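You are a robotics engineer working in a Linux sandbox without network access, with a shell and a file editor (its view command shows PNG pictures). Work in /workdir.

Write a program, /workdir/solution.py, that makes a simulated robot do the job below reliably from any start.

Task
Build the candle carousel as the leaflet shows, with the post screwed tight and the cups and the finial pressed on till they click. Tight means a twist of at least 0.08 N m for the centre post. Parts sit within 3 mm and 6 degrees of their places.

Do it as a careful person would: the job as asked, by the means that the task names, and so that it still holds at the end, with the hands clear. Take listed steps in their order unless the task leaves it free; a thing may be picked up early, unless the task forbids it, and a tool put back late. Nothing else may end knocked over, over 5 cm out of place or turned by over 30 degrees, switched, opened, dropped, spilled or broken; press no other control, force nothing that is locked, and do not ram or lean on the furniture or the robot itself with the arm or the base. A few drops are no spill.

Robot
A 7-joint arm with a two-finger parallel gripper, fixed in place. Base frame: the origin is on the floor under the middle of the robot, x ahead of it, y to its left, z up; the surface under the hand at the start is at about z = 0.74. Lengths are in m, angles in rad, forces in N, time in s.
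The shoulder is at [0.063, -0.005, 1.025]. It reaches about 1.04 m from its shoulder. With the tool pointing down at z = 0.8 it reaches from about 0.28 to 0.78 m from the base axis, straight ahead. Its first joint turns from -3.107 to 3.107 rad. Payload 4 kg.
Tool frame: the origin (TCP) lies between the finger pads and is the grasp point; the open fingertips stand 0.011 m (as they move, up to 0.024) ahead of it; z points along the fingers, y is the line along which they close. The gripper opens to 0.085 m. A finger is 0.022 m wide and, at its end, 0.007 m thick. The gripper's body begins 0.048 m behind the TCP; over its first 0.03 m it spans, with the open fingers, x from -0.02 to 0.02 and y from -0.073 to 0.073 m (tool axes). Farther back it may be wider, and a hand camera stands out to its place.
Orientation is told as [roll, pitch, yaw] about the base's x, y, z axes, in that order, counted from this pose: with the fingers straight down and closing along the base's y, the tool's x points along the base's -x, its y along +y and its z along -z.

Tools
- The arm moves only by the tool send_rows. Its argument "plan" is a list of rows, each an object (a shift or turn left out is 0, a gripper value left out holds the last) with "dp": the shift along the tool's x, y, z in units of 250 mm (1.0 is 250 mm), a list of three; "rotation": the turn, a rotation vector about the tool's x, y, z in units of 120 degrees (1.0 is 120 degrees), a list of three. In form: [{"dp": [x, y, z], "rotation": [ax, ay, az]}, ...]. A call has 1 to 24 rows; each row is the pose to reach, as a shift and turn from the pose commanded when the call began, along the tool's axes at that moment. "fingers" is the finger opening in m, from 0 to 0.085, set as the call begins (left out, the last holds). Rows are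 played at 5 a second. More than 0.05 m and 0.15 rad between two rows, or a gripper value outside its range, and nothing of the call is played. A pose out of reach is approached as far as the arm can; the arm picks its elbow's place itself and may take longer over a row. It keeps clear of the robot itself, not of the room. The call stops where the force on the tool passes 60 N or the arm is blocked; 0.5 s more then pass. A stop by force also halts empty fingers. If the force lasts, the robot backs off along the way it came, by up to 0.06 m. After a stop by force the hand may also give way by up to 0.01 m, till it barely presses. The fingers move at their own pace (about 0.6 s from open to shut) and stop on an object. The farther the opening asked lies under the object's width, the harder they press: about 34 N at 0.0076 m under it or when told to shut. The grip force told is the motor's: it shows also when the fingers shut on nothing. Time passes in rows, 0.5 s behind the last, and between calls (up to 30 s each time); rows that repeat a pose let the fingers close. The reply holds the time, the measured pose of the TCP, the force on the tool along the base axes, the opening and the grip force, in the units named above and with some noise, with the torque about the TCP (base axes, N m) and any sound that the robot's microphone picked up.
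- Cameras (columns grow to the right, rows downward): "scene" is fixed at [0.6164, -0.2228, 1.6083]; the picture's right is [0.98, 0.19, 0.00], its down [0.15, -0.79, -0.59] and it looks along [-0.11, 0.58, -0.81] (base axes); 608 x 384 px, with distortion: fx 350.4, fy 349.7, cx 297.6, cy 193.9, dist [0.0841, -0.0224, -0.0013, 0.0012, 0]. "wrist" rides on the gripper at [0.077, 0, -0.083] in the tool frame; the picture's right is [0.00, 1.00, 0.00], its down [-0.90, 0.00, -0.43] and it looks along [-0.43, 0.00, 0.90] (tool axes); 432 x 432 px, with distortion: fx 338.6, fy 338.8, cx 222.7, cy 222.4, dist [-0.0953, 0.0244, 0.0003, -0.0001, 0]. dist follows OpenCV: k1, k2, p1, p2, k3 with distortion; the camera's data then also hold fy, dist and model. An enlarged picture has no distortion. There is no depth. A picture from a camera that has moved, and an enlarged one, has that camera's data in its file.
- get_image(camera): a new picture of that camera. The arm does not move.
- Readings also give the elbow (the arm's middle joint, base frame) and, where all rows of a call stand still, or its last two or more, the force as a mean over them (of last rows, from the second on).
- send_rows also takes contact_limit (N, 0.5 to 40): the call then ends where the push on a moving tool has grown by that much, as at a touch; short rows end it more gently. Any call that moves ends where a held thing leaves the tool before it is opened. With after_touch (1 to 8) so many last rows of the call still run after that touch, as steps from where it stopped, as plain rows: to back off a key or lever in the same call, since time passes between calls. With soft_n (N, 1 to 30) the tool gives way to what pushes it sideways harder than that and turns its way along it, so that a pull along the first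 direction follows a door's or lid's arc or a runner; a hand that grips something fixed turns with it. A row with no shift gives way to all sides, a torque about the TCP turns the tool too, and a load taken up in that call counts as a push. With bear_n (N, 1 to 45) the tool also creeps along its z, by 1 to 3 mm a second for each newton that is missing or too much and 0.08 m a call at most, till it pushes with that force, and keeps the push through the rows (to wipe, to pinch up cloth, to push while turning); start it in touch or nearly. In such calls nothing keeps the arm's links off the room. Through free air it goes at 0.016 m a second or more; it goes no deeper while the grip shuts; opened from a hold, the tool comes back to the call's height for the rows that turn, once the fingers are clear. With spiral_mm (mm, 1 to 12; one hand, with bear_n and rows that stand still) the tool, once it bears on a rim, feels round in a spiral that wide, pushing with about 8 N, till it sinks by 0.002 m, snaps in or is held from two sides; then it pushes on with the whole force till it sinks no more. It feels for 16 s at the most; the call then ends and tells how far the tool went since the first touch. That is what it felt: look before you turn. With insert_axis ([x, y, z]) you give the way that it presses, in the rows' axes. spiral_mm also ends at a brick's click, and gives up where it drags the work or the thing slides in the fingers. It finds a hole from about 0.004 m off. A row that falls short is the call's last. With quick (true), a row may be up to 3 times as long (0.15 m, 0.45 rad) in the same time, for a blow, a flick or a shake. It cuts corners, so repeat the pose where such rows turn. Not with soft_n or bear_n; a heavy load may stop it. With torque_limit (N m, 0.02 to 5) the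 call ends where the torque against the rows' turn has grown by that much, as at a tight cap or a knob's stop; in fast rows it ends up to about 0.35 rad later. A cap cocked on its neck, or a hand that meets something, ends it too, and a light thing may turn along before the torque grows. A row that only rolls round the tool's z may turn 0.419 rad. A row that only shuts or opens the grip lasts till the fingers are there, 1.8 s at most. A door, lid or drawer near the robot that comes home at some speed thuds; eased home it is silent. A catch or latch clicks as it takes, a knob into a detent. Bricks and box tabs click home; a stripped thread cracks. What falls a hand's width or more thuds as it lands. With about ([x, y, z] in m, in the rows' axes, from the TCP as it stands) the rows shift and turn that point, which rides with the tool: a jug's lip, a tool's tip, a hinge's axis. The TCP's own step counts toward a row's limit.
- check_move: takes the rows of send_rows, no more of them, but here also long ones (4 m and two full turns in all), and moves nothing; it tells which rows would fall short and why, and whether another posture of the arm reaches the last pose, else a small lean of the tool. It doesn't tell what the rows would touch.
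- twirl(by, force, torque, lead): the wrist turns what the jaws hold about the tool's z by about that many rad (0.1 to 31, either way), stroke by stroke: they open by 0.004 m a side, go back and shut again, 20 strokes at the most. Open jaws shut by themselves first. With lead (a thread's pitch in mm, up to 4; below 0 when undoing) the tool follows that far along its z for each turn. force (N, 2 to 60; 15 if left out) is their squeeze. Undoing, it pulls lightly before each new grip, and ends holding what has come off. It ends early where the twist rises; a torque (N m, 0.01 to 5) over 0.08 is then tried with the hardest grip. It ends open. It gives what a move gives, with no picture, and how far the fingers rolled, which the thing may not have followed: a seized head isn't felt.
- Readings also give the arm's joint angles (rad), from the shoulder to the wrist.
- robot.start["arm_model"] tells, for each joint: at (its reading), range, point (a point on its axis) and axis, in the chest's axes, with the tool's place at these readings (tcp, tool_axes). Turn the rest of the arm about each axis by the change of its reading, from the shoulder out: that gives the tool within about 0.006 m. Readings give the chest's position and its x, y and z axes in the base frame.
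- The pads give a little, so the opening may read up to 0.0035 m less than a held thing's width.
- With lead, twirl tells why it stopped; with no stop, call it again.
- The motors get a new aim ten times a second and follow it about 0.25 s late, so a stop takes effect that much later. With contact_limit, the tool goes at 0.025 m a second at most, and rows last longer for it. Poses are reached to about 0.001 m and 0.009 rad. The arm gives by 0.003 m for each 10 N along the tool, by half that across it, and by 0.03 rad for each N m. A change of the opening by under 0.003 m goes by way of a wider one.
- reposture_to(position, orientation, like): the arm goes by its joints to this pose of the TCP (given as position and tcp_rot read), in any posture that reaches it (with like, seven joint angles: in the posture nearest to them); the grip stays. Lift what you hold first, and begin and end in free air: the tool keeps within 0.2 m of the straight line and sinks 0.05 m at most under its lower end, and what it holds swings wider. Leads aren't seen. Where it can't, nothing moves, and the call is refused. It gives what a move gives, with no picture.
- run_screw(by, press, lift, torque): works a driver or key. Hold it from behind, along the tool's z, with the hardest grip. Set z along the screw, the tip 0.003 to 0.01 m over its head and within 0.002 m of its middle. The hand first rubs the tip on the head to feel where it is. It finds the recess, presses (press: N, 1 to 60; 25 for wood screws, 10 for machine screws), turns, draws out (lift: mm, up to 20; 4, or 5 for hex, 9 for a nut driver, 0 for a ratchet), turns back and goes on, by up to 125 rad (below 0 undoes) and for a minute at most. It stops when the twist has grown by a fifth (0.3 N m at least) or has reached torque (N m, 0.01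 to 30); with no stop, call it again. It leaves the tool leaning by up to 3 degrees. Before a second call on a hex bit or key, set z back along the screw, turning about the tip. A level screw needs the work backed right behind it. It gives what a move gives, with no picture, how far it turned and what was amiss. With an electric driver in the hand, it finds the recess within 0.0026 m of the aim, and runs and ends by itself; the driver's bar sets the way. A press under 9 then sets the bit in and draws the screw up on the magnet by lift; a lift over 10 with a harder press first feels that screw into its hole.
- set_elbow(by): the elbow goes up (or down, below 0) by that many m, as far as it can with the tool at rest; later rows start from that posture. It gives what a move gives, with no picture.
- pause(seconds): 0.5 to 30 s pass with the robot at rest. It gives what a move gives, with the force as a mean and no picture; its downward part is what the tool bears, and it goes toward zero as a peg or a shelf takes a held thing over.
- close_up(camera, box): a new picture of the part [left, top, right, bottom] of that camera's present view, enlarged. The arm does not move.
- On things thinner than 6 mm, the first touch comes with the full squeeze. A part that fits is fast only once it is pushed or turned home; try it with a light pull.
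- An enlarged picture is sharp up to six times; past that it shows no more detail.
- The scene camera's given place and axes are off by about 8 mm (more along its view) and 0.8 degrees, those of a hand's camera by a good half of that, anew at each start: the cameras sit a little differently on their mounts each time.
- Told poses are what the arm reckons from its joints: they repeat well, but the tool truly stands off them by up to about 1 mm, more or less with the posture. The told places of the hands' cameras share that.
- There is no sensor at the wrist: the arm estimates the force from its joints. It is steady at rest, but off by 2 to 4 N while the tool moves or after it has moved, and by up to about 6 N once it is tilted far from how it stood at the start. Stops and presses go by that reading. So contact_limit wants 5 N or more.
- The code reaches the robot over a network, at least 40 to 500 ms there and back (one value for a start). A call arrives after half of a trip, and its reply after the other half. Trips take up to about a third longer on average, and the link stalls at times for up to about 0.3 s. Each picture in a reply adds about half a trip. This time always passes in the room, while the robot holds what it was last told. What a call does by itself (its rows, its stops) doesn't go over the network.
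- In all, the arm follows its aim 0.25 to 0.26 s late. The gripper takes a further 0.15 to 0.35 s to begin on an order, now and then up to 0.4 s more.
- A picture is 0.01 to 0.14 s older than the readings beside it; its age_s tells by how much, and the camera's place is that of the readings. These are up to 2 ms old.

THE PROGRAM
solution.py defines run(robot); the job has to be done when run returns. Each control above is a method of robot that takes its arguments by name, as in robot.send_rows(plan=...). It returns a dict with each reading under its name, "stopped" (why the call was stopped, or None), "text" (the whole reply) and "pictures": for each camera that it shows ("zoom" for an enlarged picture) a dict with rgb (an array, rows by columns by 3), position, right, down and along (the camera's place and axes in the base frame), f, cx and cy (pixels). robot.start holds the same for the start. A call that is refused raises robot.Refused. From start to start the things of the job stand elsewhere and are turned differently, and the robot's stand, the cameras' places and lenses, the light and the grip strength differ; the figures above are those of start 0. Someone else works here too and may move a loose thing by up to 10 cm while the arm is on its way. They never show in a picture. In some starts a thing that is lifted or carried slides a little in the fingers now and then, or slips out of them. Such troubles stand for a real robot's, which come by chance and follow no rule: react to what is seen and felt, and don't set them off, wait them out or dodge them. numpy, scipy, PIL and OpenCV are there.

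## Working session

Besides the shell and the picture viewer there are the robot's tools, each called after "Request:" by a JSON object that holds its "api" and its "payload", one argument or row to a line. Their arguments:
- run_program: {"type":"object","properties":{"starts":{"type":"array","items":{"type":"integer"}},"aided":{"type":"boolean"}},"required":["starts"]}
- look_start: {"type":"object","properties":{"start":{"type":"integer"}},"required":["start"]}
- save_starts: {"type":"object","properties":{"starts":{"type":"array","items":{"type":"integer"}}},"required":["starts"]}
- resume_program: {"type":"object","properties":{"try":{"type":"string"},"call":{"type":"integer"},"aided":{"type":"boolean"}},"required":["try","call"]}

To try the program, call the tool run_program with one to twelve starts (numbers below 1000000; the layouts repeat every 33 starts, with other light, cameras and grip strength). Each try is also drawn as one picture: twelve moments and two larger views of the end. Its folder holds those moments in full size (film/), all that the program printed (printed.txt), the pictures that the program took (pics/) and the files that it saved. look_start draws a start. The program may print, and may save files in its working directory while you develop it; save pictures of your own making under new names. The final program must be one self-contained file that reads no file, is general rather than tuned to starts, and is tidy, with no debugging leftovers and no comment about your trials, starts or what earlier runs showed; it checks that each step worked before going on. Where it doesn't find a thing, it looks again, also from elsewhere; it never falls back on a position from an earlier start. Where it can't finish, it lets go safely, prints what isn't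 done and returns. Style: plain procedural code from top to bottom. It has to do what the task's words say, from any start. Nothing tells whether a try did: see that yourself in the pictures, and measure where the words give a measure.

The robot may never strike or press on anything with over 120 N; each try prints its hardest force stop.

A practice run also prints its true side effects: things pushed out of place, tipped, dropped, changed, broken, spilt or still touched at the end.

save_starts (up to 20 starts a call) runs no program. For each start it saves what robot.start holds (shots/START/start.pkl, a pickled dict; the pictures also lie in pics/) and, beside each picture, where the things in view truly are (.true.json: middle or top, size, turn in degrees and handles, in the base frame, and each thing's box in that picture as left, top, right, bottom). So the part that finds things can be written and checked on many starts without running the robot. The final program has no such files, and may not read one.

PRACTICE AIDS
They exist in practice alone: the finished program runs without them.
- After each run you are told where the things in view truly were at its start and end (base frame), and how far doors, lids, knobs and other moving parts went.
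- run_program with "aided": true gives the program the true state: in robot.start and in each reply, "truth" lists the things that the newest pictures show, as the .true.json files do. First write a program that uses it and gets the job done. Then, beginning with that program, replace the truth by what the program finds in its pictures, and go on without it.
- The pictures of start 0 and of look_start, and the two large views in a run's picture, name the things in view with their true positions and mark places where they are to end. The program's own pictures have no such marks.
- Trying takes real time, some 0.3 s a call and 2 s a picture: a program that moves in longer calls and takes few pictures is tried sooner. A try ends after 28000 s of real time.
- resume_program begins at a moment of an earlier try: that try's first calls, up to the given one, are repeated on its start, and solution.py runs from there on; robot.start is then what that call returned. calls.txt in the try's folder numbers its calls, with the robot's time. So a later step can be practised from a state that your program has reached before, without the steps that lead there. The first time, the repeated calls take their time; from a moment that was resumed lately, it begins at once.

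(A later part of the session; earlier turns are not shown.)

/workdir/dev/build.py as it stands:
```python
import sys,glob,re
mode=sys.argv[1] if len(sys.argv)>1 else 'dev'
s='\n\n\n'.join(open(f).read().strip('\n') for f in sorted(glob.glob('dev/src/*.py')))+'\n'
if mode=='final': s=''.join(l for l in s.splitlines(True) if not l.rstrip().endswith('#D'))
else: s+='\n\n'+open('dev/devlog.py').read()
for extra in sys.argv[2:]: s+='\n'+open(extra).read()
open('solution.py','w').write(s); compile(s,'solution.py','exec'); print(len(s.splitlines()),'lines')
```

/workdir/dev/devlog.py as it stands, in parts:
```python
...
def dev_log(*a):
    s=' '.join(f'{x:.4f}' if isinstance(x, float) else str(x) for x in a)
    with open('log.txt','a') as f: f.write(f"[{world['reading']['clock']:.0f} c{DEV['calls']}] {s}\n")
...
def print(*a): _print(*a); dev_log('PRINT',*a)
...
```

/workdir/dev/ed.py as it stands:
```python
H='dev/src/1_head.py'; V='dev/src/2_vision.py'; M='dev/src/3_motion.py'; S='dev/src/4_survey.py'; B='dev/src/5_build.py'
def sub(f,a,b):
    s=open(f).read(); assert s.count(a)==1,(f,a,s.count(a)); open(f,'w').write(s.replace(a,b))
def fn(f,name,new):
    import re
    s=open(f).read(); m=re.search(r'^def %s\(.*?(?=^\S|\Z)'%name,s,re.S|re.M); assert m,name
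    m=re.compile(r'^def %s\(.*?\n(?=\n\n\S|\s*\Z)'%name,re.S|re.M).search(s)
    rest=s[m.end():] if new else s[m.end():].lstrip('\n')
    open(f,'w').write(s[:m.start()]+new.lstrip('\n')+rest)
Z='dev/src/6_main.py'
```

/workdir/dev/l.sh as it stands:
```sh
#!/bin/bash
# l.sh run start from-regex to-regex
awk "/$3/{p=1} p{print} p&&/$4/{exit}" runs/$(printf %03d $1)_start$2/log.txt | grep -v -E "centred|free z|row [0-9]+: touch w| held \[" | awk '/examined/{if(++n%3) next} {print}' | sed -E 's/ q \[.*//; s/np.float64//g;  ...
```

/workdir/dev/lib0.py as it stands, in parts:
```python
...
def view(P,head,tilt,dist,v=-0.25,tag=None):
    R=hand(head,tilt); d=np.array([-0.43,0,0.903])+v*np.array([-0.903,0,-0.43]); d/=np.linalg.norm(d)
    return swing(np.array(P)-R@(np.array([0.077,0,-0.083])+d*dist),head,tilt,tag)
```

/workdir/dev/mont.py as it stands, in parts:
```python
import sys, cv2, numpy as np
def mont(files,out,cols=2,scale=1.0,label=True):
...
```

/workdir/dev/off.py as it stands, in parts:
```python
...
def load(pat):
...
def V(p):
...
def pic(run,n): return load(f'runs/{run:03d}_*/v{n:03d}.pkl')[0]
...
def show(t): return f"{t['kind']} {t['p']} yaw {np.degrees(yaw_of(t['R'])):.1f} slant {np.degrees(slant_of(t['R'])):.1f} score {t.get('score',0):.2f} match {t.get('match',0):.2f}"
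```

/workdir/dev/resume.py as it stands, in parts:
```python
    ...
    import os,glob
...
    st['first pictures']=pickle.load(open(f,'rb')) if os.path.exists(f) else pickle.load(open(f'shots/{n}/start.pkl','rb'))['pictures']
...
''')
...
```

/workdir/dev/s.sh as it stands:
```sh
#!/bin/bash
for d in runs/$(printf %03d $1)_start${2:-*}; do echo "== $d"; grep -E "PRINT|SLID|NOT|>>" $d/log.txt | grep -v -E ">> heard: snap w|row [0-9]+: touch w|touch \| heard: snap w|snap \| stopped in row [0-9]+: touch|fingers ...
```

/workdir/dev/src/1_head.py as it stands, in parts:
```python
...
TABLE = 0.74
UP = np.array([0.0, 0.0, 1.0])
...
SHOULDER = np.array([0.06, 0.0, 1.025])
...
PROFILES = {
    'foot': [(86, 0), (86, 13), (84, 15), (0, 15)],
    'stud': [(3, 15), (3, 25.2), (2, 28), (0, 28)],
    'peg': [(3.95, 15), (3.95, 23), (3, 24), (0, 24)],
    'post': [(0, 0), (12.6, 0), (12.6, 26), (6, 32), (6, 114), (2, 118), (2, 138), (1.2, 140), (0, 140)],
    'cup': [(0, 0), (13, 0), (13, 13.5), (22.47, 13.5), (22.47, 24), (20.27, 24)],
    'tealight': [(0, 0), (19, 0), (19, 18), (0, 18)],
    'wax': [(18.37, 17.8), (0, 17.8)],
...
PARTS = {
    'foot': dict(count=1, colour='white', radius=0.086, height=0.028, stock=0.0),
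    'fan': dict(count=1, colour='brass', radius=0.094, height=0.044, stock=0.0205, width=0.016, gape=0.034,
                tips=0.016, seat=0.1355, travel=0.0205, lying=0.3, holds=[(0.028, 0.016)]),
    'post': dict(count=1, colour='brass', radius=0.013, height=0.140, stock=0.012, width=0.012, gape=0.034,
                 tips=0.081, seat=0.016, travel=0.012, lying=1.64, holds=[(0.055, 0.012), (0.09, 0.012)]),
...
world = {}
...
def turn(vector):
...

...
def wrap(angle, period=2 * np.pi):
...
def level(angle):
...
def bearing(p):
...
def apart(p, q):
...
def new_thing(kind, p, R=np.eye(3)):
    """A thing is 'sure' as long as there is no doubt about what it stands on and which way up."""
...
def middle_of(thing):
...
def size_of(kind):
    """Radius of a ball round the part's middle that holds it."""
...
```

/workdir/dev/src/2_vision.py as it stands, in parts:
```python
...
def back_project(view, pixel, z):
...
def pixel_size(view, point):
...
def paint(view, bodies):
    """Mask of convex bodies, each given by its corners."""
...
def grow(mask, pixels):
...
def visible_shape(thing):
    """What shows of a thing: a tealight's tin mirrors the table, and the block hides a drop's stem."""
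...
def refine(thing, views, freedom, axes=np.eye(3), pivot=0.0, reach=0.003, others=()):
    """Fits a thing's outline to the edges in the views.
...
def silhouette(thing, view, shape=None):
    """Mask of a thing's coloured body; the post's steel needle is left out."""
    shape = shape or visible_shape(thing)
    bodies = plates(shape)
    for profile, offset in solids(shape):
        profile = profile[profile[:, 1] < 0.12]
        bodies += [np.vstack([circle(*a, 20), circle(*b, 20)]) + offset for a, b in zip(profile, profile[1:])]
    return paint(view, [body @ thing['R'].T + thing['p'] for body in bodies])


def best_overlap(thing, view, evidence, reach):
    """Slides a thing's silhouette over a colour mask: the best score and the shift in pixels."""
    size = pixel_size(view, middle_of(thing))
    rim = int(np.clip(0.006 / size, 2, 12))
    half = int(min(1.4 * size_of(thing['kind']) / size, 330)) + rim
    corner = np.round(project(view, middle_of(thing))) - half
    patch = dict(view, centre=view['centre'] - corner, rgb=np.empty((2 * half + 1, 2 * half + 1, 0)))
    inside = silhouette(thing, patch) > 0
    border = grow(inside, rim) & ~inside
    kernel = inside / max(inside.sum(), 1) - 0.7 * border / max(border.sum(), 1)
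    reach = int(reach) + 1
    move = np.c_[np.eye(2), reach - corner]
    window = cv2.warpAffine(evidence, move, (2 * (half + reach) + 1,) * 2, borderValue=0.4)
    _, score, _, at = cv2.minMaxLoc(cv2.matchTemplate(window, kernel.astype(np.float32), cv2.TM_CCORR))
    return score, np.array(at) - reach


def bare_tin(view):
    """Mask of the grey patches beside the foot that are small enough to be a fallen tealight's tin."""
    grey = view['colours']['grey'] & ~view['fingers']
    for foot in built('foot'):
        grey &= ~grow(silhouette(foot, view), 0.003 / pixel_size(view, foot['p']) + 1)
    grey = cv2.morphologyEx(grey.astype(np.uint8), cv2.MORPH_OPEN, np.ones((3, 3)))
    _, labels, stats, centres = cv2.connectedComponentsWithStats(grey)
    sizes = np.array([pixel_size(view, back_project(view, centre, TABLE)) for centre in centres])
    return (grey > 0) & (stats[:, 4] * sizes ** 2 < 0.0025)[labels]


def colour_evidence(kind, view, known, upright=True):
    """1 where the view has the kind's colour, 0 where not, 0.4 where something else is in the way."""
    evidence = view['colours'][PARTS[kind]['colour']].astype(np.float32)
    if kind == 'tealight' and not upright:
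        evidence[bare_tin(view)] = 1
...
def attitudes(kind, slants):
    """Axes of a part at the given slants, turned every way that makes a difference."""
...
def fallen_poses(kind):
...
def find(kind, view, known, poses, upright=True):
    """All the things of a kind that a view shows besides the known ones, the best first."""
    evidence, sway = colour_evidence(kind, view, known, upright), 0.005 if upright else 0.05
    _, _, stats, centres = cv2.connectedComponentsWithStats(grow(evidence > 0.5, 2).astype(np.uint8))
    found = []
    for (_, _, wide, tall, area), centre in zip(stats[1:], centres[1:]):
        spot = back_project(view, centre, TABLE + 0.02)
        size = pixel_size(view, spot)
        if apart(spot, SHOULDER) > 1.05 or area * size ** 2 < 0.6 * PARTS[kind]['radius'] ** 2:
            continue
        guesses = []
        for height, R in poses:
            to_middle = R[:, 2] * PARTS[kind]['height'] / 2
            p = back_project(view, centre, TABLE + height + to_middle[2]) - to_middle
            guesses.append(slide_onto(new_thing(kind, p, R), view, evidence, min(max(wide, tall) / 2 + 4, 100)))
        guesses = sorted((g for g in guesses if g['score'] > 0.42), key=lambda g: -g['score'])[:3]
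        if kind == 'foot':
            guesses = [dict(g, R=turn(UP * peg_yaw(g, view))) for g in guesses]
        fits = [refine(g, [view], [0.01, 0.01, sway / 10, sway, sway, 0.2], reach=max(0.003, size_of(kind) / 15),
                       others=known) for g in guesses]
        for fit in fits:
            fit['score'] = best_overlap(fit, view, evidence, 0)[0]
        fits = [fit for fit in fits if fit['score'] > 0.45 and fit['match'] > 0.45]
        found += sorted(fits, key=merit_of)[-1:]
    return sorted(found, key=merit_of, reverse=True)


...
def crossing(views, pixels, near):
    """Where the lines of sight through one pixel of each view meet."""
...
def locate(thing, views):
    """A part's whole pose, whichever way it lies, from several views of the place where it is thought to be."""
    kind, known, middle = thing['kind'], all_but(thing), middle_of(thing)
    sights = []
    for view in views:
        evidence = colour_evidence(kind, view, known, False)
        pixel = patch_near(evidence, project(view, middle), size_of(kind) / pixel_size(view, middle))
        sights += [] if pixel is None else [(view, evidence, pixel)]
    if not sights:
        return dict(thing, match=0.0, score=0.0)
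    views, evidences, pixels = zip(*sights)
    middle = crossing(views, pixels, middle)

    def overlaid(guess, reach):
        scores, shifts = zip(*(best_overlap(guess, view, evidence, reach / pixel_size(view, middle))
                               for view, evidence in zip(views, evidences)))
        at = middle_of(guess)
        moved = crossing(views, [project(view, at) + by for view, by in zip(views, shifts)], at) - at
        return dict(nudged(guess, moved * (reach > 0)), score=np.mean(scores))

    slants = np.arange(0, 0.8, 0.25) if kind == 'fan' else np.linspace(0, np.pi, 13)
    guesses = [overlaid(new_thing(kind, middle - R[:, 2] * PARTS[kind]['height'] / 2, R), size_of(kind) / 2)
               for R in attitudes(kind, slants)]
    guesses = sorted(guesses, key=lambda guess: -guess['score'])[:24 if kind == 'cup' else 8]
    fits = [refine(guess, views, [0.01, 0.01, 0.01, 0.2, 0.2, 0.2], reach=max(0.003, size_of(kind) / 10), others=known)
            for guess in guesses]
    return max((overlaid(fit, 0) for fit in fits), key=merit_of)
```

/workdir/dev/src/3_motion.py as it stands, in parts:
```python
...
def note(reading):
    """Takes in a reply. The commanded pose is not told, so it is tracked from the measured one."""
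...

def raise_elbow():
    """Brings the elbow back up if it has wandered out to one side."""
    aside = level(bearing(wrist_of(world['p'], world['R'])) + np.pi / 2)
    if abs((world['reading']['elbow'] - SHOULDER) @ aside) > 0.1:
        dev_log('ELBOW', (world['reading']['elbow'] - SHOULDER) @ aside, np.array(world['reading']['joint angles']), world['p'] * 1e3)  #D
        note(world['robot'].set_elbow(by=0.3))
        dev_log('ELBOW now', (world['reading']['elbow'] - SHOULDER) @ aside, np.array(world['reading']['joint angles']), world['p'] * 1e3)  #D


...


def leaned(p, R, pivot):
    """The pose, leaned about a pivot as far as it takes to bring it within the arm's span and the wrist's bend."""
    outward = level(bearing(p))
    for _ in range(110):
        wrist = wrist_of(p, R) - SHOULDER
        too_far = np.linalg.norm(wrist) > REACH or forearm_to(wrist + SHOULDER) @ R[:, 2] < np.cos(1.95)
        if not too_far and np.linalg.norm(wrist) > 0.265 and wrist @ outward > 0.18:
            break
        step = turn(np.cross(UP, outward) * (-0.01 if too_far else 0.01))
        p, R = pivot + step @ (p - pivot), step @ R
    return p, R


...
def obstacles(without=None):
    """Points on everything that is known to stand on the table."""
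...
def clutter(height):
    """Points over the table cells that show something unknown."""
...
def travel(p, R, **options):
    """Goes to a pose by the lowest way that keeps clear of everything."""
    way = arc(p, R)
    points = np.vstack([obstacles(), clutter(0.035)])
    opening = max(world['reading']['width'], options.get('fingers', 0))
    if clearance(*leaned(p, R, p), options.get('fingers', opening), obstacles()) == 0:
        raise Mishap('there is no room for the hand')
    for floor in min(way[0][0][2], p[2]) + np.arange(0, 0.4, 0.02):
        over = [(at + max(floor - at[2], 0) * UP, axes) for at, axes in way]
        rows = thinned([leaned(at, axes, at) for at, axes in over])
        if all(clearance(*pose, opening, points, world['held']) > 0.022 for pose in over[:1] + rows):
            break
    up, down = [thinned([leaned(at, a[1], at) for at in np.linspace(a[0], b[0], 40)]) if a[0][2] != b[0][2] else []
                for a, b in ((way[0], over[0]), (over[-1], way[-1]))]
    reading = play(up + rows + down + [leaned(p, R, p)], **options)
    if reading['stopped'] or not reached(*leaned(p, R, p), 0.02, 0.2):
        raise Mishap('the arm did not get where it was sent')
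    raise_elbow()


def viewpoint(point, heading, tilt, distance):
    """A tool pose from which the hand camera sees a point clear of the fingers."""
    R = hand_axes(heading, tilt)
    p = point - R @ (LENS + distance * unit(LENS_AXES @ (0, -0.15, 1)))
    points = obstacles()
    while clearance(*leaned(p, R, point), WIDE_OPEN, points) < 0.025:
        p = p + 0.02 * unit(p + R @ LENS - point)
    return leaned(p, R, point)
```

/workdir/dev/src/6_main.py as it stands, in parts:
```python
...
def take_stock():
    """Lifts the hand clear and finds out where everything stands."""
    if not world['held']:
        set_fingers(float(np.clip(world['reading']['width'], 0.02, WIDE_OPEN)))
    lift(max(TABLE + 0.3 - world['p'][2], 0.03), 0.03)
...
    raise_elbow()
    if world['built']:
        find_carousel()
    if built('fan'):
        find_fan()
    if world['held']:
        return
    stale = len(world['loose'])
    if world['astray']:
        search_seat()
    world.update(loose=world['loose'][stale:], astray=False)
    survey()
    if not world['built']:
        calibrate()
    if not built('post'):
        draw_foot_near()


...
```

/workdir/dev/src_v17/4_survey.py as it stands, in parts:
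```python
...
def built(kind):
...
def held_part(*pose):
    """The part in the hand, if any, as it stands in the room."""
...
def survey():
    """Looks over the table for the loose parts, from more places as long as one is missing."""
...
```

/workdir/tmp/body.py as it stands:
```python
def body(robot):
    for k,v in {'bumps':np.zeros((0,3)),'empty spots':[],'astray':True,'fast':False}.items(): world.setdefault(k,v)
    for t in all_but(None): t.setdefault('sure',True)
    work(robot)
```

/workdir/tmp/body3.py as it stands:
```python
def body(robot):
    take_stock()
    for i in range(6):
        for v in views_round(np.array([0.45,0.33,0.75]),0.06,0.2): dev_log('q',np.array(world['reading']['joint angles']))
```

```bash
cd /workdir; grep -E "ELBOW|>>| q " runs/020_start37/log.txt | cut -c1-250
```

```text
[1336 c0]   >> 0.93 times; it has an f, cx and cy of its own w 0.0850 g 0.0000 q [ 0.37  1.14 -1.83  0.94 -1.78 -2.06  3.06]
[1339 c2]   >> out of reach, approached as far as the arm can: row 1 (row 1: joint 6, 7 at its end (1 is at the shoulder); short by 0.021 m and 0.0 rad) w 0.0850 g 0.1000 q [ 0.37  1.12 -1.8   0.92 -1.81 -2.05  3.06]
[1340 c3]   >> out of reach, approached as far as the arm can: row 1 (row 1: joint 6, 7 at its end (1 is at the shoulder); short by 0.007 m and 0.122 rad) w 0.0850 g 0.0000 q [ 0.37  1.11 -1.81  0.93 -1.81 -2.05  3.06]
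[1342 c6]   >> out of reach, approached as far as the arm can: row 1 (row 1: joint 6, 7 at its end (1 is at the shoulder); short by 0.021 m and 0.0 rad) w 0.0850 g 0.1000 q [ 0.37  1.1  -1.81  0.92 -1.81 -2.06  3.06]
[1343 c7]   >> out of reach, approached as far as the arm can: row 1 (row 1: joint 6, 7 at its end (1 is at the shoulder); short by 0.008 m and 0.105 rad) w 0.0850 g 0.0000 q [ 0.37  1.1  -1.81  0.92 -1.81 -2.06  3.06]
[1345 c10]   >> out of reach, approached as far as the arm can: row 1 (row 1: joint 6, 7 at its end (1 is at the shoulder); short by 0.021 m and 0.0 rad) w 0.0850 g 0.1000 q [ 0.37  1.09 -1.81  0.92 -1.82 -2.06  3.06]
[1346 c11]   >> out of reach, approached as far as the arm can: row 1 (row 1: joint 6, 7 at its end (1 is at the shoulder); short by 0.01 m and 0.122 rad) w 0.0850 g 0.1000 q [ 0.37  1.09 -1.81  0.93 -1.82 -2.06  3.06]
[1348 c14]   >> out of reach, approached as far as the arm can: row 1 (row 1: joint 6, 7 at its end (1 is at the shoulder); short by 0.021 m and 0.0 rad) w 0.0850 g 0.1000 q [ 0.36  1.06 -1.79  0.92 -1.85 -2.05  3.06]
[1349 c15]   >> out of reach, approached as far as the arm can: row 1 (row 1: joint 6, 7 at its end (1 is at the shoulder); short by 0.01 m and 0.122 rad) w 0.0850 g 0.0000 q [ 0.36  1.06 -1.79  0.92 -1.85 -2.05  3.06]
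[1352 c18]   >> out of reach, approached as far as the arm can: row 1 (row 1: joint 6, 7 at its end (1 is at the shoulder); short by 0.021 m and 0.0 rad) w 0.0850 g 0.0000 q [ 0.36  1.05 -1.8   0.92 -1.85 -2.05  3.06]
[1352 c19]   >> out of reach, approached as far as the arm can: row 1 (row 1: joint 6, 7 at its end (1 is at the shoulder); short by 0.01 m and 0.122 rad) w 0.0850 g 0.0000 q [ 0.36  1.05 -1.8   0.92 -1.85 -2.05  3.06]
[1355 c22]   >> out of reach, approached as far as the arm can: row 1 (row 1: joint 6, 7 at its end (1 is at the shoulder); short by 0.021 m and 0.0 rad) w 0.0850 g 0.1000 q [ 0.36  1.04 -1.8   0.92 -1.86 -2.05  3.06]
[1356 c23]   >> out of reach, approached as far as the arm can: row 1 (row 1: joint 6, 7 at its end (1 is at the shoulder); short by 0.011 m and 0.122 rad) w 0.0850 g 0.1000 q [ 0.36  1.04 -1.8   0.92 -1.86 -2.05  3.06]
[1358 c26]   >> out of reach, approached as far as the arm can: row 1 (row 1: joint 6, 7 at its end (1 is at the shoulder); short by 0.021 m and 0.017 rad) w 0.0850 g 0.1000 q [ 0.37  1.02 -1.8   0.92 -1.86 -2.06  3.06]
[1359 c27]   >> out of reach, approached as far as the arm can: row 1 (row 1: joint 6, 7 at its end (1 is at the shoulder); short by 0.011 m and 0.122 rad) w 0.0850 g 0.1000 q [ 0.36  1.02 -1.8   0.92 -1.86 -2.06  3.05]
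[1360 c29]   >> out of reach, approached as far as the arm can: row 1 (row 1: joint 6, 7 at its end (1 is at the shoulder); short by 0.016 m and 0.0 rad) w 0.0850 g 0.0000 q [ 0.37  1.02 -1.8   0.91 -1.86 -2.06  3.06]
```

```bash
cd /workdir && cat > tmp/e.py <<'E'
exec(open('dev/ed.py').read())
sub(M,'''def leaned(p, R, pivot):''','''def right_wrist():
    """Takes the arm back to its usual posture if the wrist has flipped over."""
    if world['reading']['joint angles'][5] < 0:
        angle = float(bearing(world['p']))
        note(world['robot'].reposture_to(position=(SHOULDER + 0.42 * level(angle) + 0.1 * UP).tolist(),
                                         orientation=[0, 0, wrap(angle + np.pi)], like=[angle, 0.3, 0, 1.4, 0, 1.4, 0]))
        dev_log('PRINT reposture', np.array(world['reading']['joint angles']))  #D


def leaned(p, R, pivot):''')
sub(Z,'''    raise_elbow()
''','''    right_wrist()
    raise_elbow()
''')
sub('dev/resume.py',"f=os.path.dirname(sys.argv[1])+'/first.pkl'","f=(glob.glob(f'runs/*_start{n}/first.pkl')+[''])[0]")
E
python3 tmp/e.py && python3 dev/resume.py runs/019_start37/v126.pkl tmp/body3.py
```

```text
1910 lines
```

Request:
{"api": "resume_program", "payload": {
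  "try": "019_start37",
  "call": 578,
  "aided": true
}}

```text
start 37: the program ran to its end; ended at 1446 s after 51 calls; force stops 0; side effects: none; picture: runs/021_start37/film.png
truly, at the start (base frame, m): carousel foot middle [0.534, 0.426, 0.754], turned -135.0 degrees; tealight middle [0.406, 0.259, 0.749], turned -17.0 degrees; tealight middle [0.324, 0.619, 0.749], turned 20.0 degrees; tealight middle [0.27, 0.675, 0.749], turned 71.0 degrees; carousel fan middle [0.791, 0.148, 0.783], turned -43.0 degrees; hanging drop middle [0.504, 0.255, 0.777], turned -45.0 degrees; hanging drop middle [0.536, 0.223, 0.777], turned -45.0 degrees; hanging drop middle [0.568, 0.191, 0.778], turned -45.0 degrees; brass cup middle [0.502, 0.604, 0.752], turned 49.0 degrees; brass cup middle [0.37, 0.464, 0.752], turned -74.0 degrees; brass cup middle [0.191, 0.63, 0.752], turned -155.0 degrees; centre post middle [0.689, 0.266, 0.822], turned -43.0 degrees; flame finial middle [0.484, 0.141, 0.758], turned 127.0 degrees
truly, at the end (base frame, m): carousel foot middle [0.535, 0.426, 0.754], turned -135.0 degrees; tealight middle [0.459, 0.347, 0.749], turned -103.0 degrees; tealight middle [0.324, 0.619, 0.749], turned 20.0 degrees; tealight middle [0.27, 0.675, 0.749], turned 71.0 degrees; carousel fan middle [0.791, 0.148, 0.783], turned -43.0 degrees; hanging drop middle [0.504, 0.255, 0.777], turned -45.0 degrees; hanging drop middle [0.536, 0.223, 0.777], turned -45.0 degrees; hanging drop middle [0.568, 0.191, 0.778], turned -45.0 degrees; brass cup middle [0.48, 0.412, 0.768], turned 79.0 degrees; brass cup middle [0.574, 0.387, 0.768], turned -103.0 degrees; centre post middle [0.535, 0.426, 0.826], turned 0.0 degrees; flame finial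 middle [0.484, 0.141, 0.758], turned 127.0 degrees; drop block middle [0.536, 0.223, 0.757], turned -45.0 degrees; peg board middle [0.758, 0.2, 0.76], turned -43.0 degrees; leaflet middle [0.735, 0.613, 0.873], turned -43.0 degrees
```

```bash
cd /workdir; grep -E "ELBOW|>>| q |PRINT" runs/021_start37/log.txt | cut -c1-250
```

```text
[1336 c0]   >> 0.93 times; it has an f, cx and cy of its own w 0.0850 g 0.0000 q [ 0.37  1.14 -1.83  0.94 -1.78 -2.06  3.06]
[1339 c2]   >> out of reach, approached as far as the arm can: row 1 (row 1: joint 6, 7 at its end (1 is at the shoulder); short by 0.021 m and 0.0 rad) w 0.0850 g 0.1000 q [ 0.37  1.11 -1.8   0.92 -1.81 -2.05  3.06]
[1352 c3] PRINT reposture [ 0.72  0.26 -0.06  1.3   0.01  1.58 -0.01]
[1376 c13] q [ 0.72  0.65 -0.04  1.57  0.16  0.9   1.75]
[1380 c15] q [ 0.94  0.73  0.41  1.47 -0.29  1.1   0.24]
[1385 c16] ELBOW 0.1338 [ 1.15  0.77  0.85  1.6  -0.75  1.1  -1.27] [447.52 337.29 859.89]
[1387 c17]   >> out of reach, approached as far as the arm can: row 1 w 0.0850 g 0.1000 q [ 0.78  0.65  0.21  1.58 -0.28  0.92 -1.64]
[1387 c17] ELBOW now 0.0263 [ 0.78  0.65  0.21  1.58 -0.28  0.92 -1.64] [447.52 337.39 859.99]
[1387 c18] q [ 0.78  0.65  0.21  1.58 -0.28  0.92 -1.64]
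[1389 c20] q [ 0.78  0.65  0.21  1.58 -0.28  0.92 -1.64]
[1393 c22] q [ 0.56  0.72 -0.23  1.45  0.16  1.08 -0.13]
[1398 c23] ELBOW -0.1168 [ 0.35  0.76 -0.67  1.56  0.65  1.03  1.37] [456.35 325.85 859.13]
[1400 c24]   >> out of reach, approached as far as the arm can: row 1 w 0.0850 g 0.0000 q [ 0.64  0.66 -0.17  1.57  0.26  0.9   1.67]
[1400 c24] ELBOW now -0.0330 [ 0.64  0.66 -0.17  1.57  0.26  0.9   1.67] [456.25 325.45 859.53]
[1400 c25] q [ 0.64  0.66 -0.17  1.57  0.26  0.9   1.67]
[1401 c27] q [ 0.64  0.66 -0.17  1.57  0.26  0.9   1.67]
[1406 c29] q [ 0.87  0.72  0.28  1.47 -0.2   1.09  0.17]
[1410 c30] ELBOW 0.1100 [ 1.08  0.73  0.71  1.59 -0.65  1.04 -1.34] [447.55 337.17 859.86]
[1412 c31]   >> out of reach, approached as far as the arm can: row 1 w 0.0850 g 0.0000 q [ 0.75  0.65  0.15  1.58 -0.25  0.91 -1.67]
[1412 c31] ELBOW now 0.0190 [ 0.75  0.65  0.15  1.58 -0.25  0.91 -1.67] [448.05 338.07 859.86]
[1412 c32] q [ 0.75  0.65  0.15  1.58 -0.25  0.91 -1.67]
[1414 c34] q [ 0.75  0.65  0.15  1.58 -0.25  0.91 -1.67]
[1418 c36] q [ 0.53  0.73 -0.3   1.45  0.22  1.09 -0.18]
[1423 c37] ELBOW -0.1230 [ 0.34  0.77 -0.7   1.55  0.68  1.04  1.34] [457.19 326.42 860.01]
[1425 c38]   >> out of reach, approached as far as the arm can: row 1 w 0.0850 g 0.1000 q [ 0.54  0.68 -0.33  1.57  0.39  0.94  1.56]
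[1425 c38] ELBOW now -0.0590 [ 0.54  0.68 -0.33  1.57  0.39  0.94  1.56] [456.79 326.52 860.21]
[1425 c39] q [ 0.54  0.68 -0.33  1.57  0.39  0.94  1.56]
[1426 c41] q [ 0.54  0.68 -0.33  1.57  0.39  0.94  1.56]
[1431 c43] q [ 0.76  0.71  0.11  1.46 -0.07  1.08  0.07]
[1435 c45] q [ 0.98  0.69  0.54  1.59 -0.53  0.99 -1.44]
[1437 c47] q [ 0.99  0.69  0.54  1.59 -0.53  0.98 -1.45]
[1442 c49] q [ 0.76  0.71  0.1   1.45 -0.07  1.09  0.06]
[1446 c51] q [ 0.54  0.68 -0.34  1.57  0.39  0.93  1.57]
```

```bash
cd /workdir && python3 dev/resume.py runs/018_start37/v082.pkl tmp/body2.py
```

```text
1924 lines
```

Request:
{"api": "resume_program", "payload": {
  "try": "018_start37",
  "call": 227,
  "aided": true
}}

```text
start 37: the program ran to its end; ended at 1237 s after 322 calls; force stops 0; side effects: none; picture: runs/022_start37/film.png
truly, at the start (base frame, m): carousel foot middle [0.534, 0.426, 0.754], turned -135.0 degrees; tealight middle [0.406, 0.259, 0.749], turned -17.0 degrees; tealight middle [0.324, 0.619, 0.749], turned 20.0 degrees; tealight middle [0.27, 0.675, 0.749], turned 71.0 degrees; carousel fan middle [0.791, 0.148, 0.783], turned -43.0 degrees; hanging drop middle [0.504, 0.255, 0.777], turned -45.0 degrees; hanging drop middle [0.536, 0.223, 0.777], turned -45.0 degrees; hanging drop middle [0.568, 0.191, 0.778], turned -45.0 degrees; brass cup middle [0.502, 0.604, 0.752], turned 49.0 degrees; brass cup middle [0.37, 0.464, 0.752], turned -74.0 degrees; brass cup middle [0.191, 0.63, 0.752], turned -155.0 degrees; centre post middle [0.689, 0.266, 0.822], turned -43.0 degrees; flame finial middle [0.484, 0.141, 0.758], turned 127.0 degrees
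truly, at the end (base frame, m): carousel foot middle [0.534, 0.426, 0.754], turned -135.0 degrees; tealight middle [0.16, 0.58, 0.759], turned -90.0 degrees; tealight middle [0.549, 0.481, 0.781], turned 65.0 degrees; tealight middle [0.481, 0.412, 0.781], turned 86.0 degrees; carousel fan middle [0.791, 0.148, 0.783], turned -43.0 degrees; hanging drop middle [0.504, 0.255, 0.777], turned -45.0 degrees; hanging drop middle [0.536, 0.223, 0.777], turned -45.0 degrees; hanging drop middle [0.568, 0.191, 0.778], turned -45.0 degrees; brass cup middle [0.48, 0.412, 0.768], turned 78.0 degrees; brass cup middle [0.574, 0.386, 0.768], turned -103.0 degrees; brass cup middle [0.549, 0.48, 0.768], turned -125.0 degrees; centre post middle [0.534, 0.426, 0.826], turned 0.0 degrees; flame finial middle [0.484, 0.141, 0.758], turned 127.0 degrees
Trying again: the tealight is not where it was
Trying again: no tealight is to be seen
Trying again: no tealight is to be seen
Trying again: the tealight is not where it was
Trying again: the tealight is not where it was
Trying again: the tealight is not where it was
Trying again: the tealight is not where it was
Trying again: the tealight is not where it was
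Not done: tealight 3, fan 1, finial 1, drop 1, drop 2, drop 3; the tealight is not where it was.
```

```bash
cd /workdir; bash dev/s.sh 22
```

```text
== runs/022_start37
[562 c0]   >> heard: thud w 0.0499 g 0.0000
[610 c23]   >> out of reach, approached as far as the arm can: row 1 w 0.0850 g 0.0000
[635 c34] PRINT set down -0.0250 [0.18 0.58 0.77] 0.8765
[643 c36]   >> out of reach, approached as far as the arm can: row 1 w 0.0374 g 13.3000
[665 c46]   >> out of reach, approached as far as the arm can: row 1 w 0.0846 g 0.0000
[665 c47] PRINT the tealight is not where it was
[800 c120]   >> out of reach, approached as far as the arm can: row 1 w 0.0371 g 13.7000
[810 c130] PRINT no tealight is to be seen
[890 c171] PRINT no tealight is to be seen
[934 c190]   >> out of reach, approached as far as the arm can: row 1 w 0.0850 g 0.1000
[934 c191] PRINT the tealight is not where it was
[1039 c239] PRINT the tealight is not where it was
[1085 c257]   >> out of reach, approached as far as the arm can: row 1 w 0.0850 g 0.0000
[1085 c258] PRINT the tealight is not where it was
[1157 c289] PRINT the tealight is not where it was
[1228 c320] PRINT the tealight is not where it was
[1237 c322] PRINT Not done: tealight 3, fan 1, finial 1, drop 1, drop 2, drop 3; the tealight is not where it was.
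```

```bash
cd /workdir && bash dev/l.sh 22 37 "c34\]" "c47\]"; grep examined runs/022_start37/log.txt | cut -c1-170 | awk 'NR%3==0'; python3 dev/mont.py tmp/m.jpg 4 0.7 runs/022_start37/v01[4-7]_[ie]*.jpg $(ls runs/022_start37/*examined.jpg | sed -n '7,14p')
```

```text
c34 v13 in hand tealight [449.8 327.6 796.7] slant 179.4 m 0.97 |T d [-0.1 -1.4 -1.3] tilt 180 moved [-1.38 -0.08 0.73] 0.3deg
c34 v13 locked tealight [448.6 327. 797. ] slant 179.6 m 0.97 |T d [-1.4 -1.9 -1. ] tilt 180 moved [-0.02 -0.15 0.45] 0.4deg
c34 PRINT set down -0.0250 [0.18 0.58 0.77] 0.8765
c35 ELBOW -0.1179 [ 0.76 1.44 -1. 0.76 0.18 1.51 1.9 ] [177.36 580.02 807.77]
c36 >> out of reach, approached as far as the arm can: row 1 w 0.0374 g 13.3000
c36 ELBOW now -0.0193 [ 0.99 1.27 -0.1 0.79 -0.63 1.6 2.26] [177.06 580.02 807.67]
c37 v14 in hand tealight [167.5 579.9 794.1] slant 91.8 m 0.76 |T d [-1.5 0.9 -4.2] tilt 90 moved [ 1.5 -0.17 5.21] 1.7deg
c37 v14 locked tealight [169. 580.1 798.4] slant 89.2 m 0.76 |T d [-0. 1.2 0.5] tilt 90 moved [0. 0.05 0.94] 1.0deg
c45 ELBOW 0.1472 [ 1.82 0.96 1. 1.26 -0.9 1.35 -1.31] [152.86 583.64 870.05]
c46 >> out of reach, approached as far as the arm can: row 1 w 0.0846 g 0.0000
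c46 ELBOW now 0.0489 [ 1.54 0.81 0.36 1.25 -0.4 1.13 -1.61] [153.56 583.84 870.25]
[610 c24]   v10 examined tealight [450.8 328.9 757.2] yaw -142.2 slant 179.6 sc 0.83 m 0.97 |T d [-0.3  0.9 -0.8] yaw -88.0 tilt 180 moved [2.83 4.27 1.36] 1.3deg
[665 c47]   v17 examined tealight [155.2 580.8 763.9] yaw 11.2 slant 147.5 sc 0.74 m 0.33 |T d [-0.1  1.8 -2.7] yaw -90.0 tilt 90 moved [-12.45   5.63  -4.36] 121.6deg
[934 c191]   v81 examined tealight [155.4 580.6 763.5] yaw -20.7 slant 145.5 sc 0.73 m 0.34 |T d [ 0.2  2.2 -2.9] yaw -90.0 tilt 90 moved [ 6.44 -5.4  -5.4 ] 54.0deg
[1039 c239]   v104 examined tealight [446.3 930.3 745.9] yaw 4.3 slant 134.8 sc 0.49 m 0.36 |T d [280.  351.4 -19.5] yaw -90.0 tilt 90 moved [54.57 10.61 12.  ] 45.3deg
[1085 c258]   v112 examined tealight [154.8 580.2 764.9] yaw 3.9 slant 140.6 sc 0.72 m 0.36 |T d [ 0.3  1.7 -1.1] yaw -90.0 tilt 90 moved [ 6.7  -4.21 -6.71] 48.6deg
[1157 c289]   v127 examined tealight [155.1 580.2 764.1] yaw 13.5 slant 146.3 sc 0.74 m 0.33 |T d [-0.   1.3 -2.4] yaw -90.0 tilt 90 moved [11.71  4.07 -6.55] 122.3deg
[1228 c320]   v142 examined tealight [155.4 580.6 763.7] yaw 9.8 slant 146.8 sc 0.75 m 0.35 |T d [ 0.3  1.5 -2.9] yaw -90.0 tilt 90 moved [-8.07 -1.21 -6.15] 55.5deg
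```

View /workdir/tmp/m.jpg

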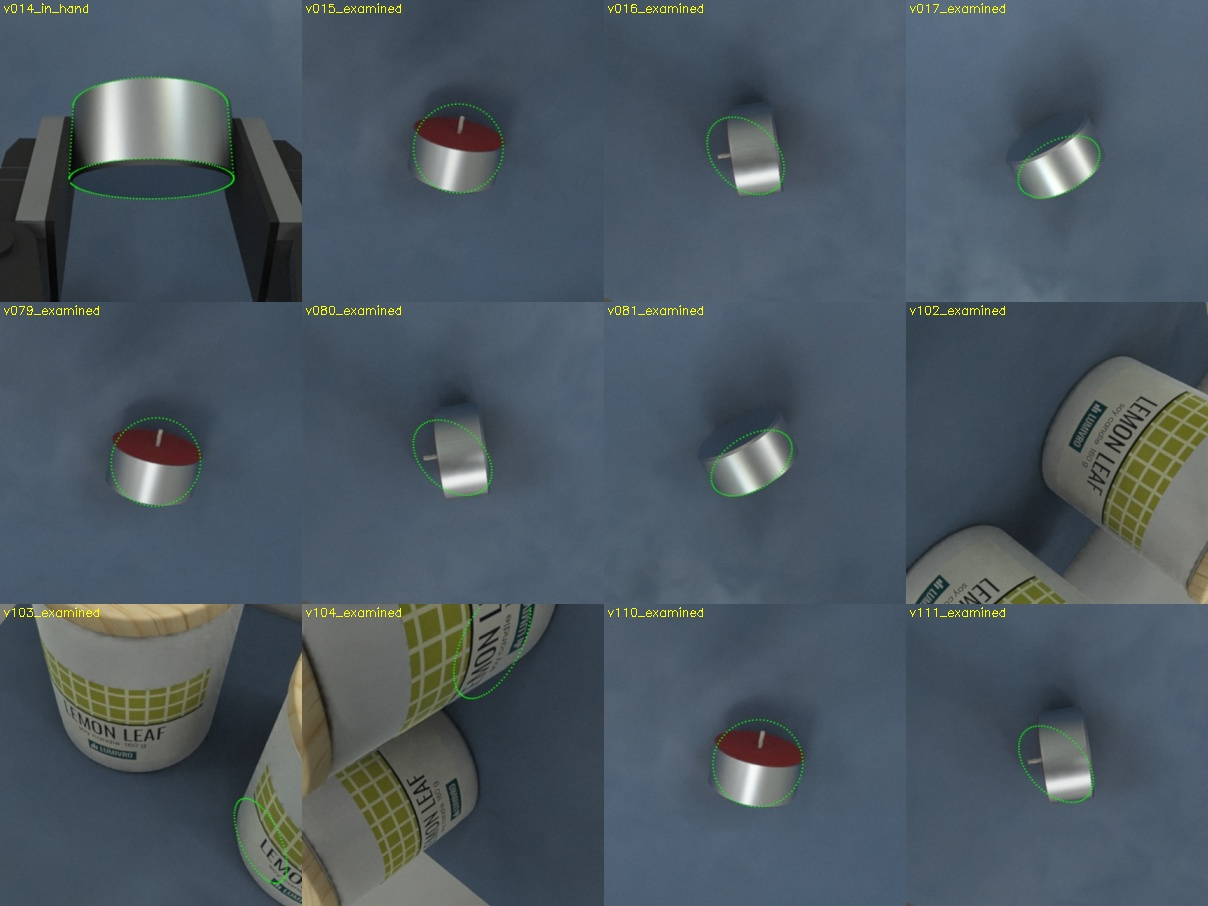

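```bash
cd /workdir && cat > tmp/e.py <<'E'
exec(open('dev/ed.py').read())
sub(V,'''    """Mask of a thing's coloured body; the post's steel needle is left out."""''','''    """Mask of a thing's coloured body, without the post's steel needle and a lying tealight's mirroring bottom."""''')
sub(V,'''    return paint(view, [body @ thing['R'].T + thing['p'] for body in bodies])
''','''    mask = paint(view, [body @ thing['R'].T + thing['p'] for body in bodies])
    if shape == 'tealight' == visible_shape(thing) and (view['p'] - thing['p']) @ thing['R'][:, 2] < 0:
        mask[silhouette(thing, view, 'tin') > 0] = 0
    return mask
''')
sub(V,'''    slants = np.arange(0, 0.8, 0.25) if kind == 'fan' else np.linspace(0, np.pi, 13)
    guesses = [overlaid(new_thing(kind, middle - R[:, 2] * PARTS[kind]['height'] / 2, R), size_of(kind) / 2)
               for R in attitudes(kind, slants)]
    guesses = sorted(guesses, key=lambda guess: -guess['score'])[:24 if kind == 'cup' else 8]
    fits = [refine(guess, views, [0.01, 0.01, 0.01, 0.2, 0.2, 0.2], reach=max(0.003, size_of(kind) / 10), others=known)
            for guess in guesses]
''','''    guesses = []
    for slant in np.arange(0, 0.8, 0.25) if kind == 'fan' else np.linspace(0, np.pi, 13):
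        turned = [overlaid(new_thing(kind, middle - R[:, 2] * PARTS[kind]['height'] / 2, R), size_of(kind) / 2)
                  for R in attitudes(kind, [slant])]
        guesses += sorted(turned, key=lambda guess: -guess['score'])[:3]
    fits = [refine(guess, views, [0.01, 0.01, 0.01, 0.2, 0.2, 0.2], reach=max(0.003, size_of(kind) / 10), others=known)
            for guess in guesses if guess['score'] > max(other['score'] for other in guesses) - 0.3]
''')
fn(V,'bare_tin','''
def bare_tin(view):
    """Mask of the grey patches on the bare table that are small enough to be a fallen tealight's tin."""
    grey = view['colours']['grey'] & ~view['fingers']
    for foot in built('foot'):
        grey &= ~grow(silhouette(foot, view), 0.003 / pixel_size(view, foot['p']) + 1)
    grey = cv2.morphologyEx(grey.astype(np.uint8), cv2.MORPH_OPEN, np.ones((3, 3)))
    count, labels, stats, centres = cv2.connectedComponentsWithStats(grey)
    tin = np.zeros(grey.shape, bool)
    for k in range(1, count):
        size, patch = pixel_size(view, back_project(view, centres[k], TABLE)), labels == k
        if 0.0001 < stats[k, 4] * size ** 2 < 0.0025:
            tin |= patch & (view['colours']['table'][grow(patch, 0.008 / size + 1) & ~patch].mean() > 0.35)
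    return tin
''')
sub(M,"    points = np.vstack([obstacles(), clutter(0.035)])\n","    points = np.vstack([obstacles(), clutter(0.035 if world['held'] else 0.11)])\n")
sub(M,"    points = obstacles()\n    while","    points = np.vstack([obstacles(), clutter(0.11)])\n    while")
E
python3 tmp/e.py; cat > tmp/a.py <<'E'
exec(open('dev/off.py').read())
import re
for d in sorted(glob.glob('runs/01[7-9]_*'))+['runs/022_start37']:
    L=[l for l in open(d+'/log.txt') if 'examined' in l][2::3]
    seen=set()
    for l in L:
        n=int(re.search(r' v(\d+) ',l).group(1)); key=re.search(r'examined (\w+)',l).group(1)+str(re.findall(r'tilt (\d+)',l))
        if key in seen and '022' not in d: continue
        seen.add(key)
        P=[load(f'{d}/v{k:03d}.pkl')[0] for k in (n-2,n-1,n)]; vs=[V(p) for p in P]
        kind=re.search(r'examined (\w+)',l).group(1)
        c=crossing(vs,[np.array(v['rgb'].shape[1::-1])/2 for v in vs],np.array([.5,.3,.75]))
        x=min([x for x in world['loose'] if x['kind']==kind],key=lambda x:apart(middle_of(x),c))
        t=time.time(); f=locate(x,vs)
        T=min(P[2]['truth'],key=lambda t:np.linalg.norm(t['centre']-middle_of(f)),default=None)
        print(d[5:],n,show(f),f['R'][:,2].round(2),T and ((middle_of(f)-T['centre'])*1e3).round(1),T and T['tilt'],round(time.time()-t,1))
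E
python3 tmp/a.py
```

```text
017_start19 13 finial [0.7971 0.1535 0.7507] yaw 11.9 slant 93.2 score 0.88 match 0.99 [ 0.57 -0.82 -0.06] [ 0.4 -0.2  0.7] 93 15.0
017_start19 27 finial [0.3204 0.3411 0.7402] yaw 0.0 slant 0.1 score 0.78 match 0.96 [-0.  0.  1.] [0.3 0.1 0.2] 0 11.8
018_start37 23 post [0.6616 0.3041 0.7505] yaw 1.4 slant 83.2 score 0.86 match 0.70 [-0.76  0.64  0.12] [-0.2  1.3 -1.3] 84 14.2
018_start37 30 post [0.2383 0.4604 0.7389] yaw 0.0 slant 0.1 score 0.55 match 0.92 [ 0. -0.  1.] [-0.6  0.4 -1.1] 0 9.4
018_start37 71 cup [0.4628 0.4751 0.7532] yaw 5.7 slant 65.6 score 0.93 match 0.92 [-0.72  0.56  0.41] [-0.8 -0.1 -1.8] 66 29.3
018_start47 39 post [0.5476 0.2676 0.7733] yaw 3.3 slant 99.4 score 0.84 match 0.52 [ 0.26 -0.95 -0.16] [-0.3 -1.   3.9] 104 29.4
018_start47 50 post [0.0095 0.5393 0.7536] yaw -4.3 slant 92.2 score 0.85 match 0.59 [ 1.    0.03 -0.04] [0.4 1.4 2. ] 94 21.0
018_start47 57 post [0.1591 0.62   0.7395] yaw 0.0 slant 0.1 score 0.62 match 0.99 [ 0. -0.  1.] [ 0.2  0.9 -0.5] 0 10.5
018_start47 119 cup [0.5332 0.335  0.7933] yaw -0.2 slant 48.6 score 0.21 match 0.28 [0.12 0.74 0.66] [-11.4   4.8  17.2] 0 31.6
018_start47 142 cup [0.3873 0.899  0.779 ] yaw 4.2 slant 133.3 score 0.25 match 0.43 [-0.38 -0.62 -0.69] [ -5.3 -12.4 -48.3] 0 26.8
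018_start47 209 cup [0.5036 0.3529 0.7649] yaw 0.9 slant 52.1 score 0.81 match 0.91 [ 0.79 -0.07  0.61] [ 0.   1.1 -0.7] 52 27.0
019_start37 10 tealight [0.4509 0.329  0.7572] yaw -153.0 slant 179.2 score 0.83 match 0.94 [-0.01 -0.   -1.  ] [-0.2  0.9 -0.8] 180 14.3
019_start37 42 tealight [0.456  0.3409 0.7575] yaw -149.2 slant 179.3 score 0.82 match 0.90 [-0.01 -0.   -1.  ] None None 14.8
019_start37 75 tealight [0.4582 0.3477 0.7636] yaw -3.9 slant 154.2 score 0.81 match 0.89 [ 0.32  0.3  -0.9 ] [ 0.   0.4 -0.5] 154 13.0
022_start37 10 tealight [0.4508 0.3289 0.7572] yaw -142.2 slant 179.6 score 0.83 match 0.97 [-0.01 -0.   -1.  ] [-0.3  0.9 -0.8] 180 13.8
022_start37 17 tealight [0.1689 0.5805 0.7579] yaw -6.6 slant 89.9 score 0.78 match 0.65 [-1.    0.01  0.  ] [-0.1  0.6 -1. ] 90 13.6
022_start37 81 tealight [0.1688 0.5805 0.7577] yaw 4.7 slant 89.8 score 0.78 match 0.59 [-1.    0.02  0.  ] [-0.2  0.7 -1.2] 90 13.0
022_start37 104 tealight [0.4393 0.9271 0.7376] yaw 2.2 slant 64.4 score 0.46 match 0.41 [0.88 0.2  0.43] [-25.8   3.9 -38.6] 0 10.0
022_start37 112 tealight [0.1689 0.5804 0.7578] yaw 5.4 slant 90.0 score 0.78 match 0.61 [-1.    0.01 -0.  ] [-0.1  0.5 -1.2] 90 14.5
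022_start37 127 tealight [0.1688 0.5801 0.7572] yaw 5.4 slant 90.0 score 0.78 match 0.63 [-1.    0.01  0.  ] [-0.2  0.2 -1.8] 90 16.5
022_start37 142 tealight [0.1686 0.5802 0.7573] yaw -6.7 slant 90.1 score 0.78 match 0.62 [-1.    0.01 -0.  ] [-0.4  0.3 -1.7] 90 18.9
```

```bash
cd /workdir && cat > tmp/e.py <<'E'
exec(open('dev/ed.py').read())
sub(Z,'''    survey()
''','''    survey()
    world['empty spots'] = []
''')
E
python3 tmp/e.py; cat > tmp/a.py <<'E'
exec(open('dev/off.py').read())
vs=[V(pic(22,n)) for n in (15,16,17)]
x=new_thing('tealight',[0.1689,0.5805,0.7579],turn([0,-np.pi/2,0]))
v=V(pic(22,14)); h=held_part(*v['tool'])[0]
for pr in ([(0,0),(19,0),(19,18),(0,18)],[(0,0),(18,0),(19,1),(19,18),(0,18)],[(0,0),(18,0),(19,1.5),(19,18),(0,18)],[(0,1),(19,1),(19,18),(0,18)],[(0,0),(18,0),(19,2),(19,18),(0,18)]):
    PROFILES['tealight']=pr
    print(show(refine(x,vs,[.01]*3+[.2]*3)),show(refine(h,[v],[.003]*3+[.2]*3)))
for n in (23,24,25,26,27):
    v=V(pic(22,n)); print(n,[show(f) for f in find('tealight',v,world['built'],fallen_poses('tealight'),False)])
E
python3 tmp/a.py; ls runs/022_start37 | grep -E "v0[12].*jpg" | tr '\n' ' '
```

```text
tealight [0.1689 0.5805 0.7578] yaw -0.5 slant 89.9 score 0.00 match 0.63 tealight [0.1675 0.5799 0.7941] yaw -161.6 slant 91.8 score 0.00 match 0.76
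tealight [0.1689 0.5805 0.7583] yaw -0.6 slant 90.0 score 0.00 match 0.82 tealight [0.1687 0.58   0.7975] yaw -161.6 slant 90.0 score 0.00 match 0.87
tealight [0.1689 0.5805 0.7581] yaw -0.6 slant 90.0 score 0.00 match 0.67 tealight [0.1687 0.58   0.7974] yaw -161.6 slant 90.1 score 0.00 match 0.76
tealight [0.169  0.5805 0.7584] yaw -0.6 slant 90.2 score 0.00 match 0.81 tealight [0.1694 0.5799 0.7986] yaw -161.7 slant 91.2 score 0.00 match 0.75
tealight [0.1689 0.5805 0.7582] yaw -0.6 slant 90.0 score 0.00 match 0.80 tealight [0.1675 0.5799 0.794 ] yaw -161.4 slant 92.8 score 0.00 match 0.57
23 []
24 ['tealight [0.4919 0.2609 0.758 ] yaw -1.5 slant 89.9 score 0.48 match 0.49']
25 ['tealight [0.3265 0.6192 0.7597] yaw 54.0 slant 177.1 score 0.79 match 1.00', 'tealight [0.273  0.6751 0.7581] yaw 160.3 slant 178.9 score 0.77 match 1.00']
26 ['tealight [0.3194 0.6169 0.7585] yaw 21.8 slant 179.2 score 0.84 match 1.00', 'tealight [0.1674 0.579  0.7577] yaw -7.1 slant 90.0 score 0.70 match 0.90', 'tealight [0.2678 0.6729 0.7582] yaw 105.2 slant 179.6 score 0.61 match 0.75']
27 ['tealight [0.3232 0.6211 0.7586] yaw 152.0 slant 179.8 score 0.87 match 0.91', 'tealight [0.2716 0.6776 0.7579] yaw 161.2 slant 179.8 score 0.52 match 1.00', 'tealight [0.1691 0.5833 0.7589] yaw 16.5 slant 90.0 score 0.70 match 0.77']
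v010_examined.jpg v011_near.jpg v012_gripped.jpg v013_in_hand.jpg v013_locked.jpg v014_in_hand.jpg v014_locked.jpg v015_examined.jpg v016_examined.jpg v017_examined.jpg v018_mishap.jpg v019_carousel.jpg v020_survey.jpg v021_survey.jpg v022_survey.jpg v023_survey.jpg v024_survey.jpg v025_survey.jpg v026_survey.jpg v027_survey.jpg v028_survey.jpg v029_survey.jpg 
```

```bash
cd /workdir && cat > tmp/e.py <<'E'
exec(open('dev/ed.py').read())
sub(H,"'tealight': [(0, 0), (19, 0), (19, 18), (0, 18)]","'tealight': [(0, 0), (18, 0), (19, 1), (19, 18), (0, 18)]")
sub(V,'''the best score and the shift in pixels."""
''','''the best score and the shift in pixels."""
    if visible_shape(thing) == 'tin':
        evidence = evidence * ~view['colours']['red']
''')
E
python3 tmp/e.py; python3 dev/resume.py runs/022_start37/v018.pkl tmp/body2.py; sed -n 273,276p runs/022_start37/calls.txt
```

```text
1935 lines
273 665.0 s set_elbow
274 665.2 s close_up
275 670.5 s close_up
276 671.6 s send_rows
```

Request:
{"api": "resume_program", "payload": {
  "try": "022_start37",
  "call": 275,
  "aided": true
}}

```text
start 37: the program ran to its end; ended at 1731 s after 512 calls; force stops 0; side effects: none; picture: runs/023_start37/film.png
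truly, at the start (base frame, m): carousel foot middle [0.534, 0.426, 0.754], turned -135.0 degrees; tealight middle [0.406, 0.259, 0.749], turned -17.0 degrees; tealight middle [0.324, 0.619, 0.749], turned 20.0 degrees; tealight middle [0.27, 0.675, 0.749], turned 71.0 degrees; carousel fan middle [0.791, 0.148, 0.783], turned -43.0 degrees; hanging drop middle [0.504, 0.255, 0.777], turned -45.0 degrees; hanging drop middle [0.536, 0.223, 0.777], turned -45.0 degrees; hanging drop middle [0.568, 0.191, 0.778], turned -45.0 degrees; brass cup middle [0.502, 0.604, 0.752], turned 49.0 degrees; brass cup middle [0.37, 0.464, 0.752], turned -74.0 degrees; brass cup middle [0.191, 0.63, 0.752], turned -155.0 degrees; centre post middle [0.689, 0.266, 0.822], turned -43.0 degrees; flame finial middle [0.484, 0.141, 0.758], turned 127.0 degrees
truly, at the end (base frame, m): carousel foot middle [0.534, 0.426, 0.754], turned -135.0 degrees; tealight middle [0.549, 0.48, 0.781], turned 150.0 degrees; tealight middle [0.481, 0.412, 0.781], turned 35.0 degrees; tealight middle [0.574, 0.387, 0.781], turned 116.0 degrees; carousel fan middle [0.53, 0.412, 0.898], turned -16.0 degrees; hanging drop middle [0.618, 0.447, 0.869], turned -80.0 degrees; hanging drop middle [0.51, 0.343, 0.87], turned -22.0 degrees; brass cup middle [0.48, 0.412, 0.768], turned 78.0 degrees; brass cup middle [0.574, 0.387, 0.768], turned -103.0 degrees; brass cup middle [0.549, 0.48, 0.768], turned -125.0 degrees; centre post middle [0.534, 0.426, 0.826], turned 0.0 degrees; flame finial middle [0.535, 0.427, 0.93], turned -149.0 degrees; drop block middle [0.536, 0.223, 0.757], turned -44.0 degrees; leaflet middle [0.735, 0.613, 0.873], turned -43.0 degrees; peg board middle [0.761, 0.199, 0.76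], turned -42.0 degrees
Trying again: the fan slipped out of the fingers
Trying again: the finial slipped out of the fingers
Trying again: the drop slipped out of the fingers
Trying again: the drop slipped out of the fingers
The carousel is built.
```

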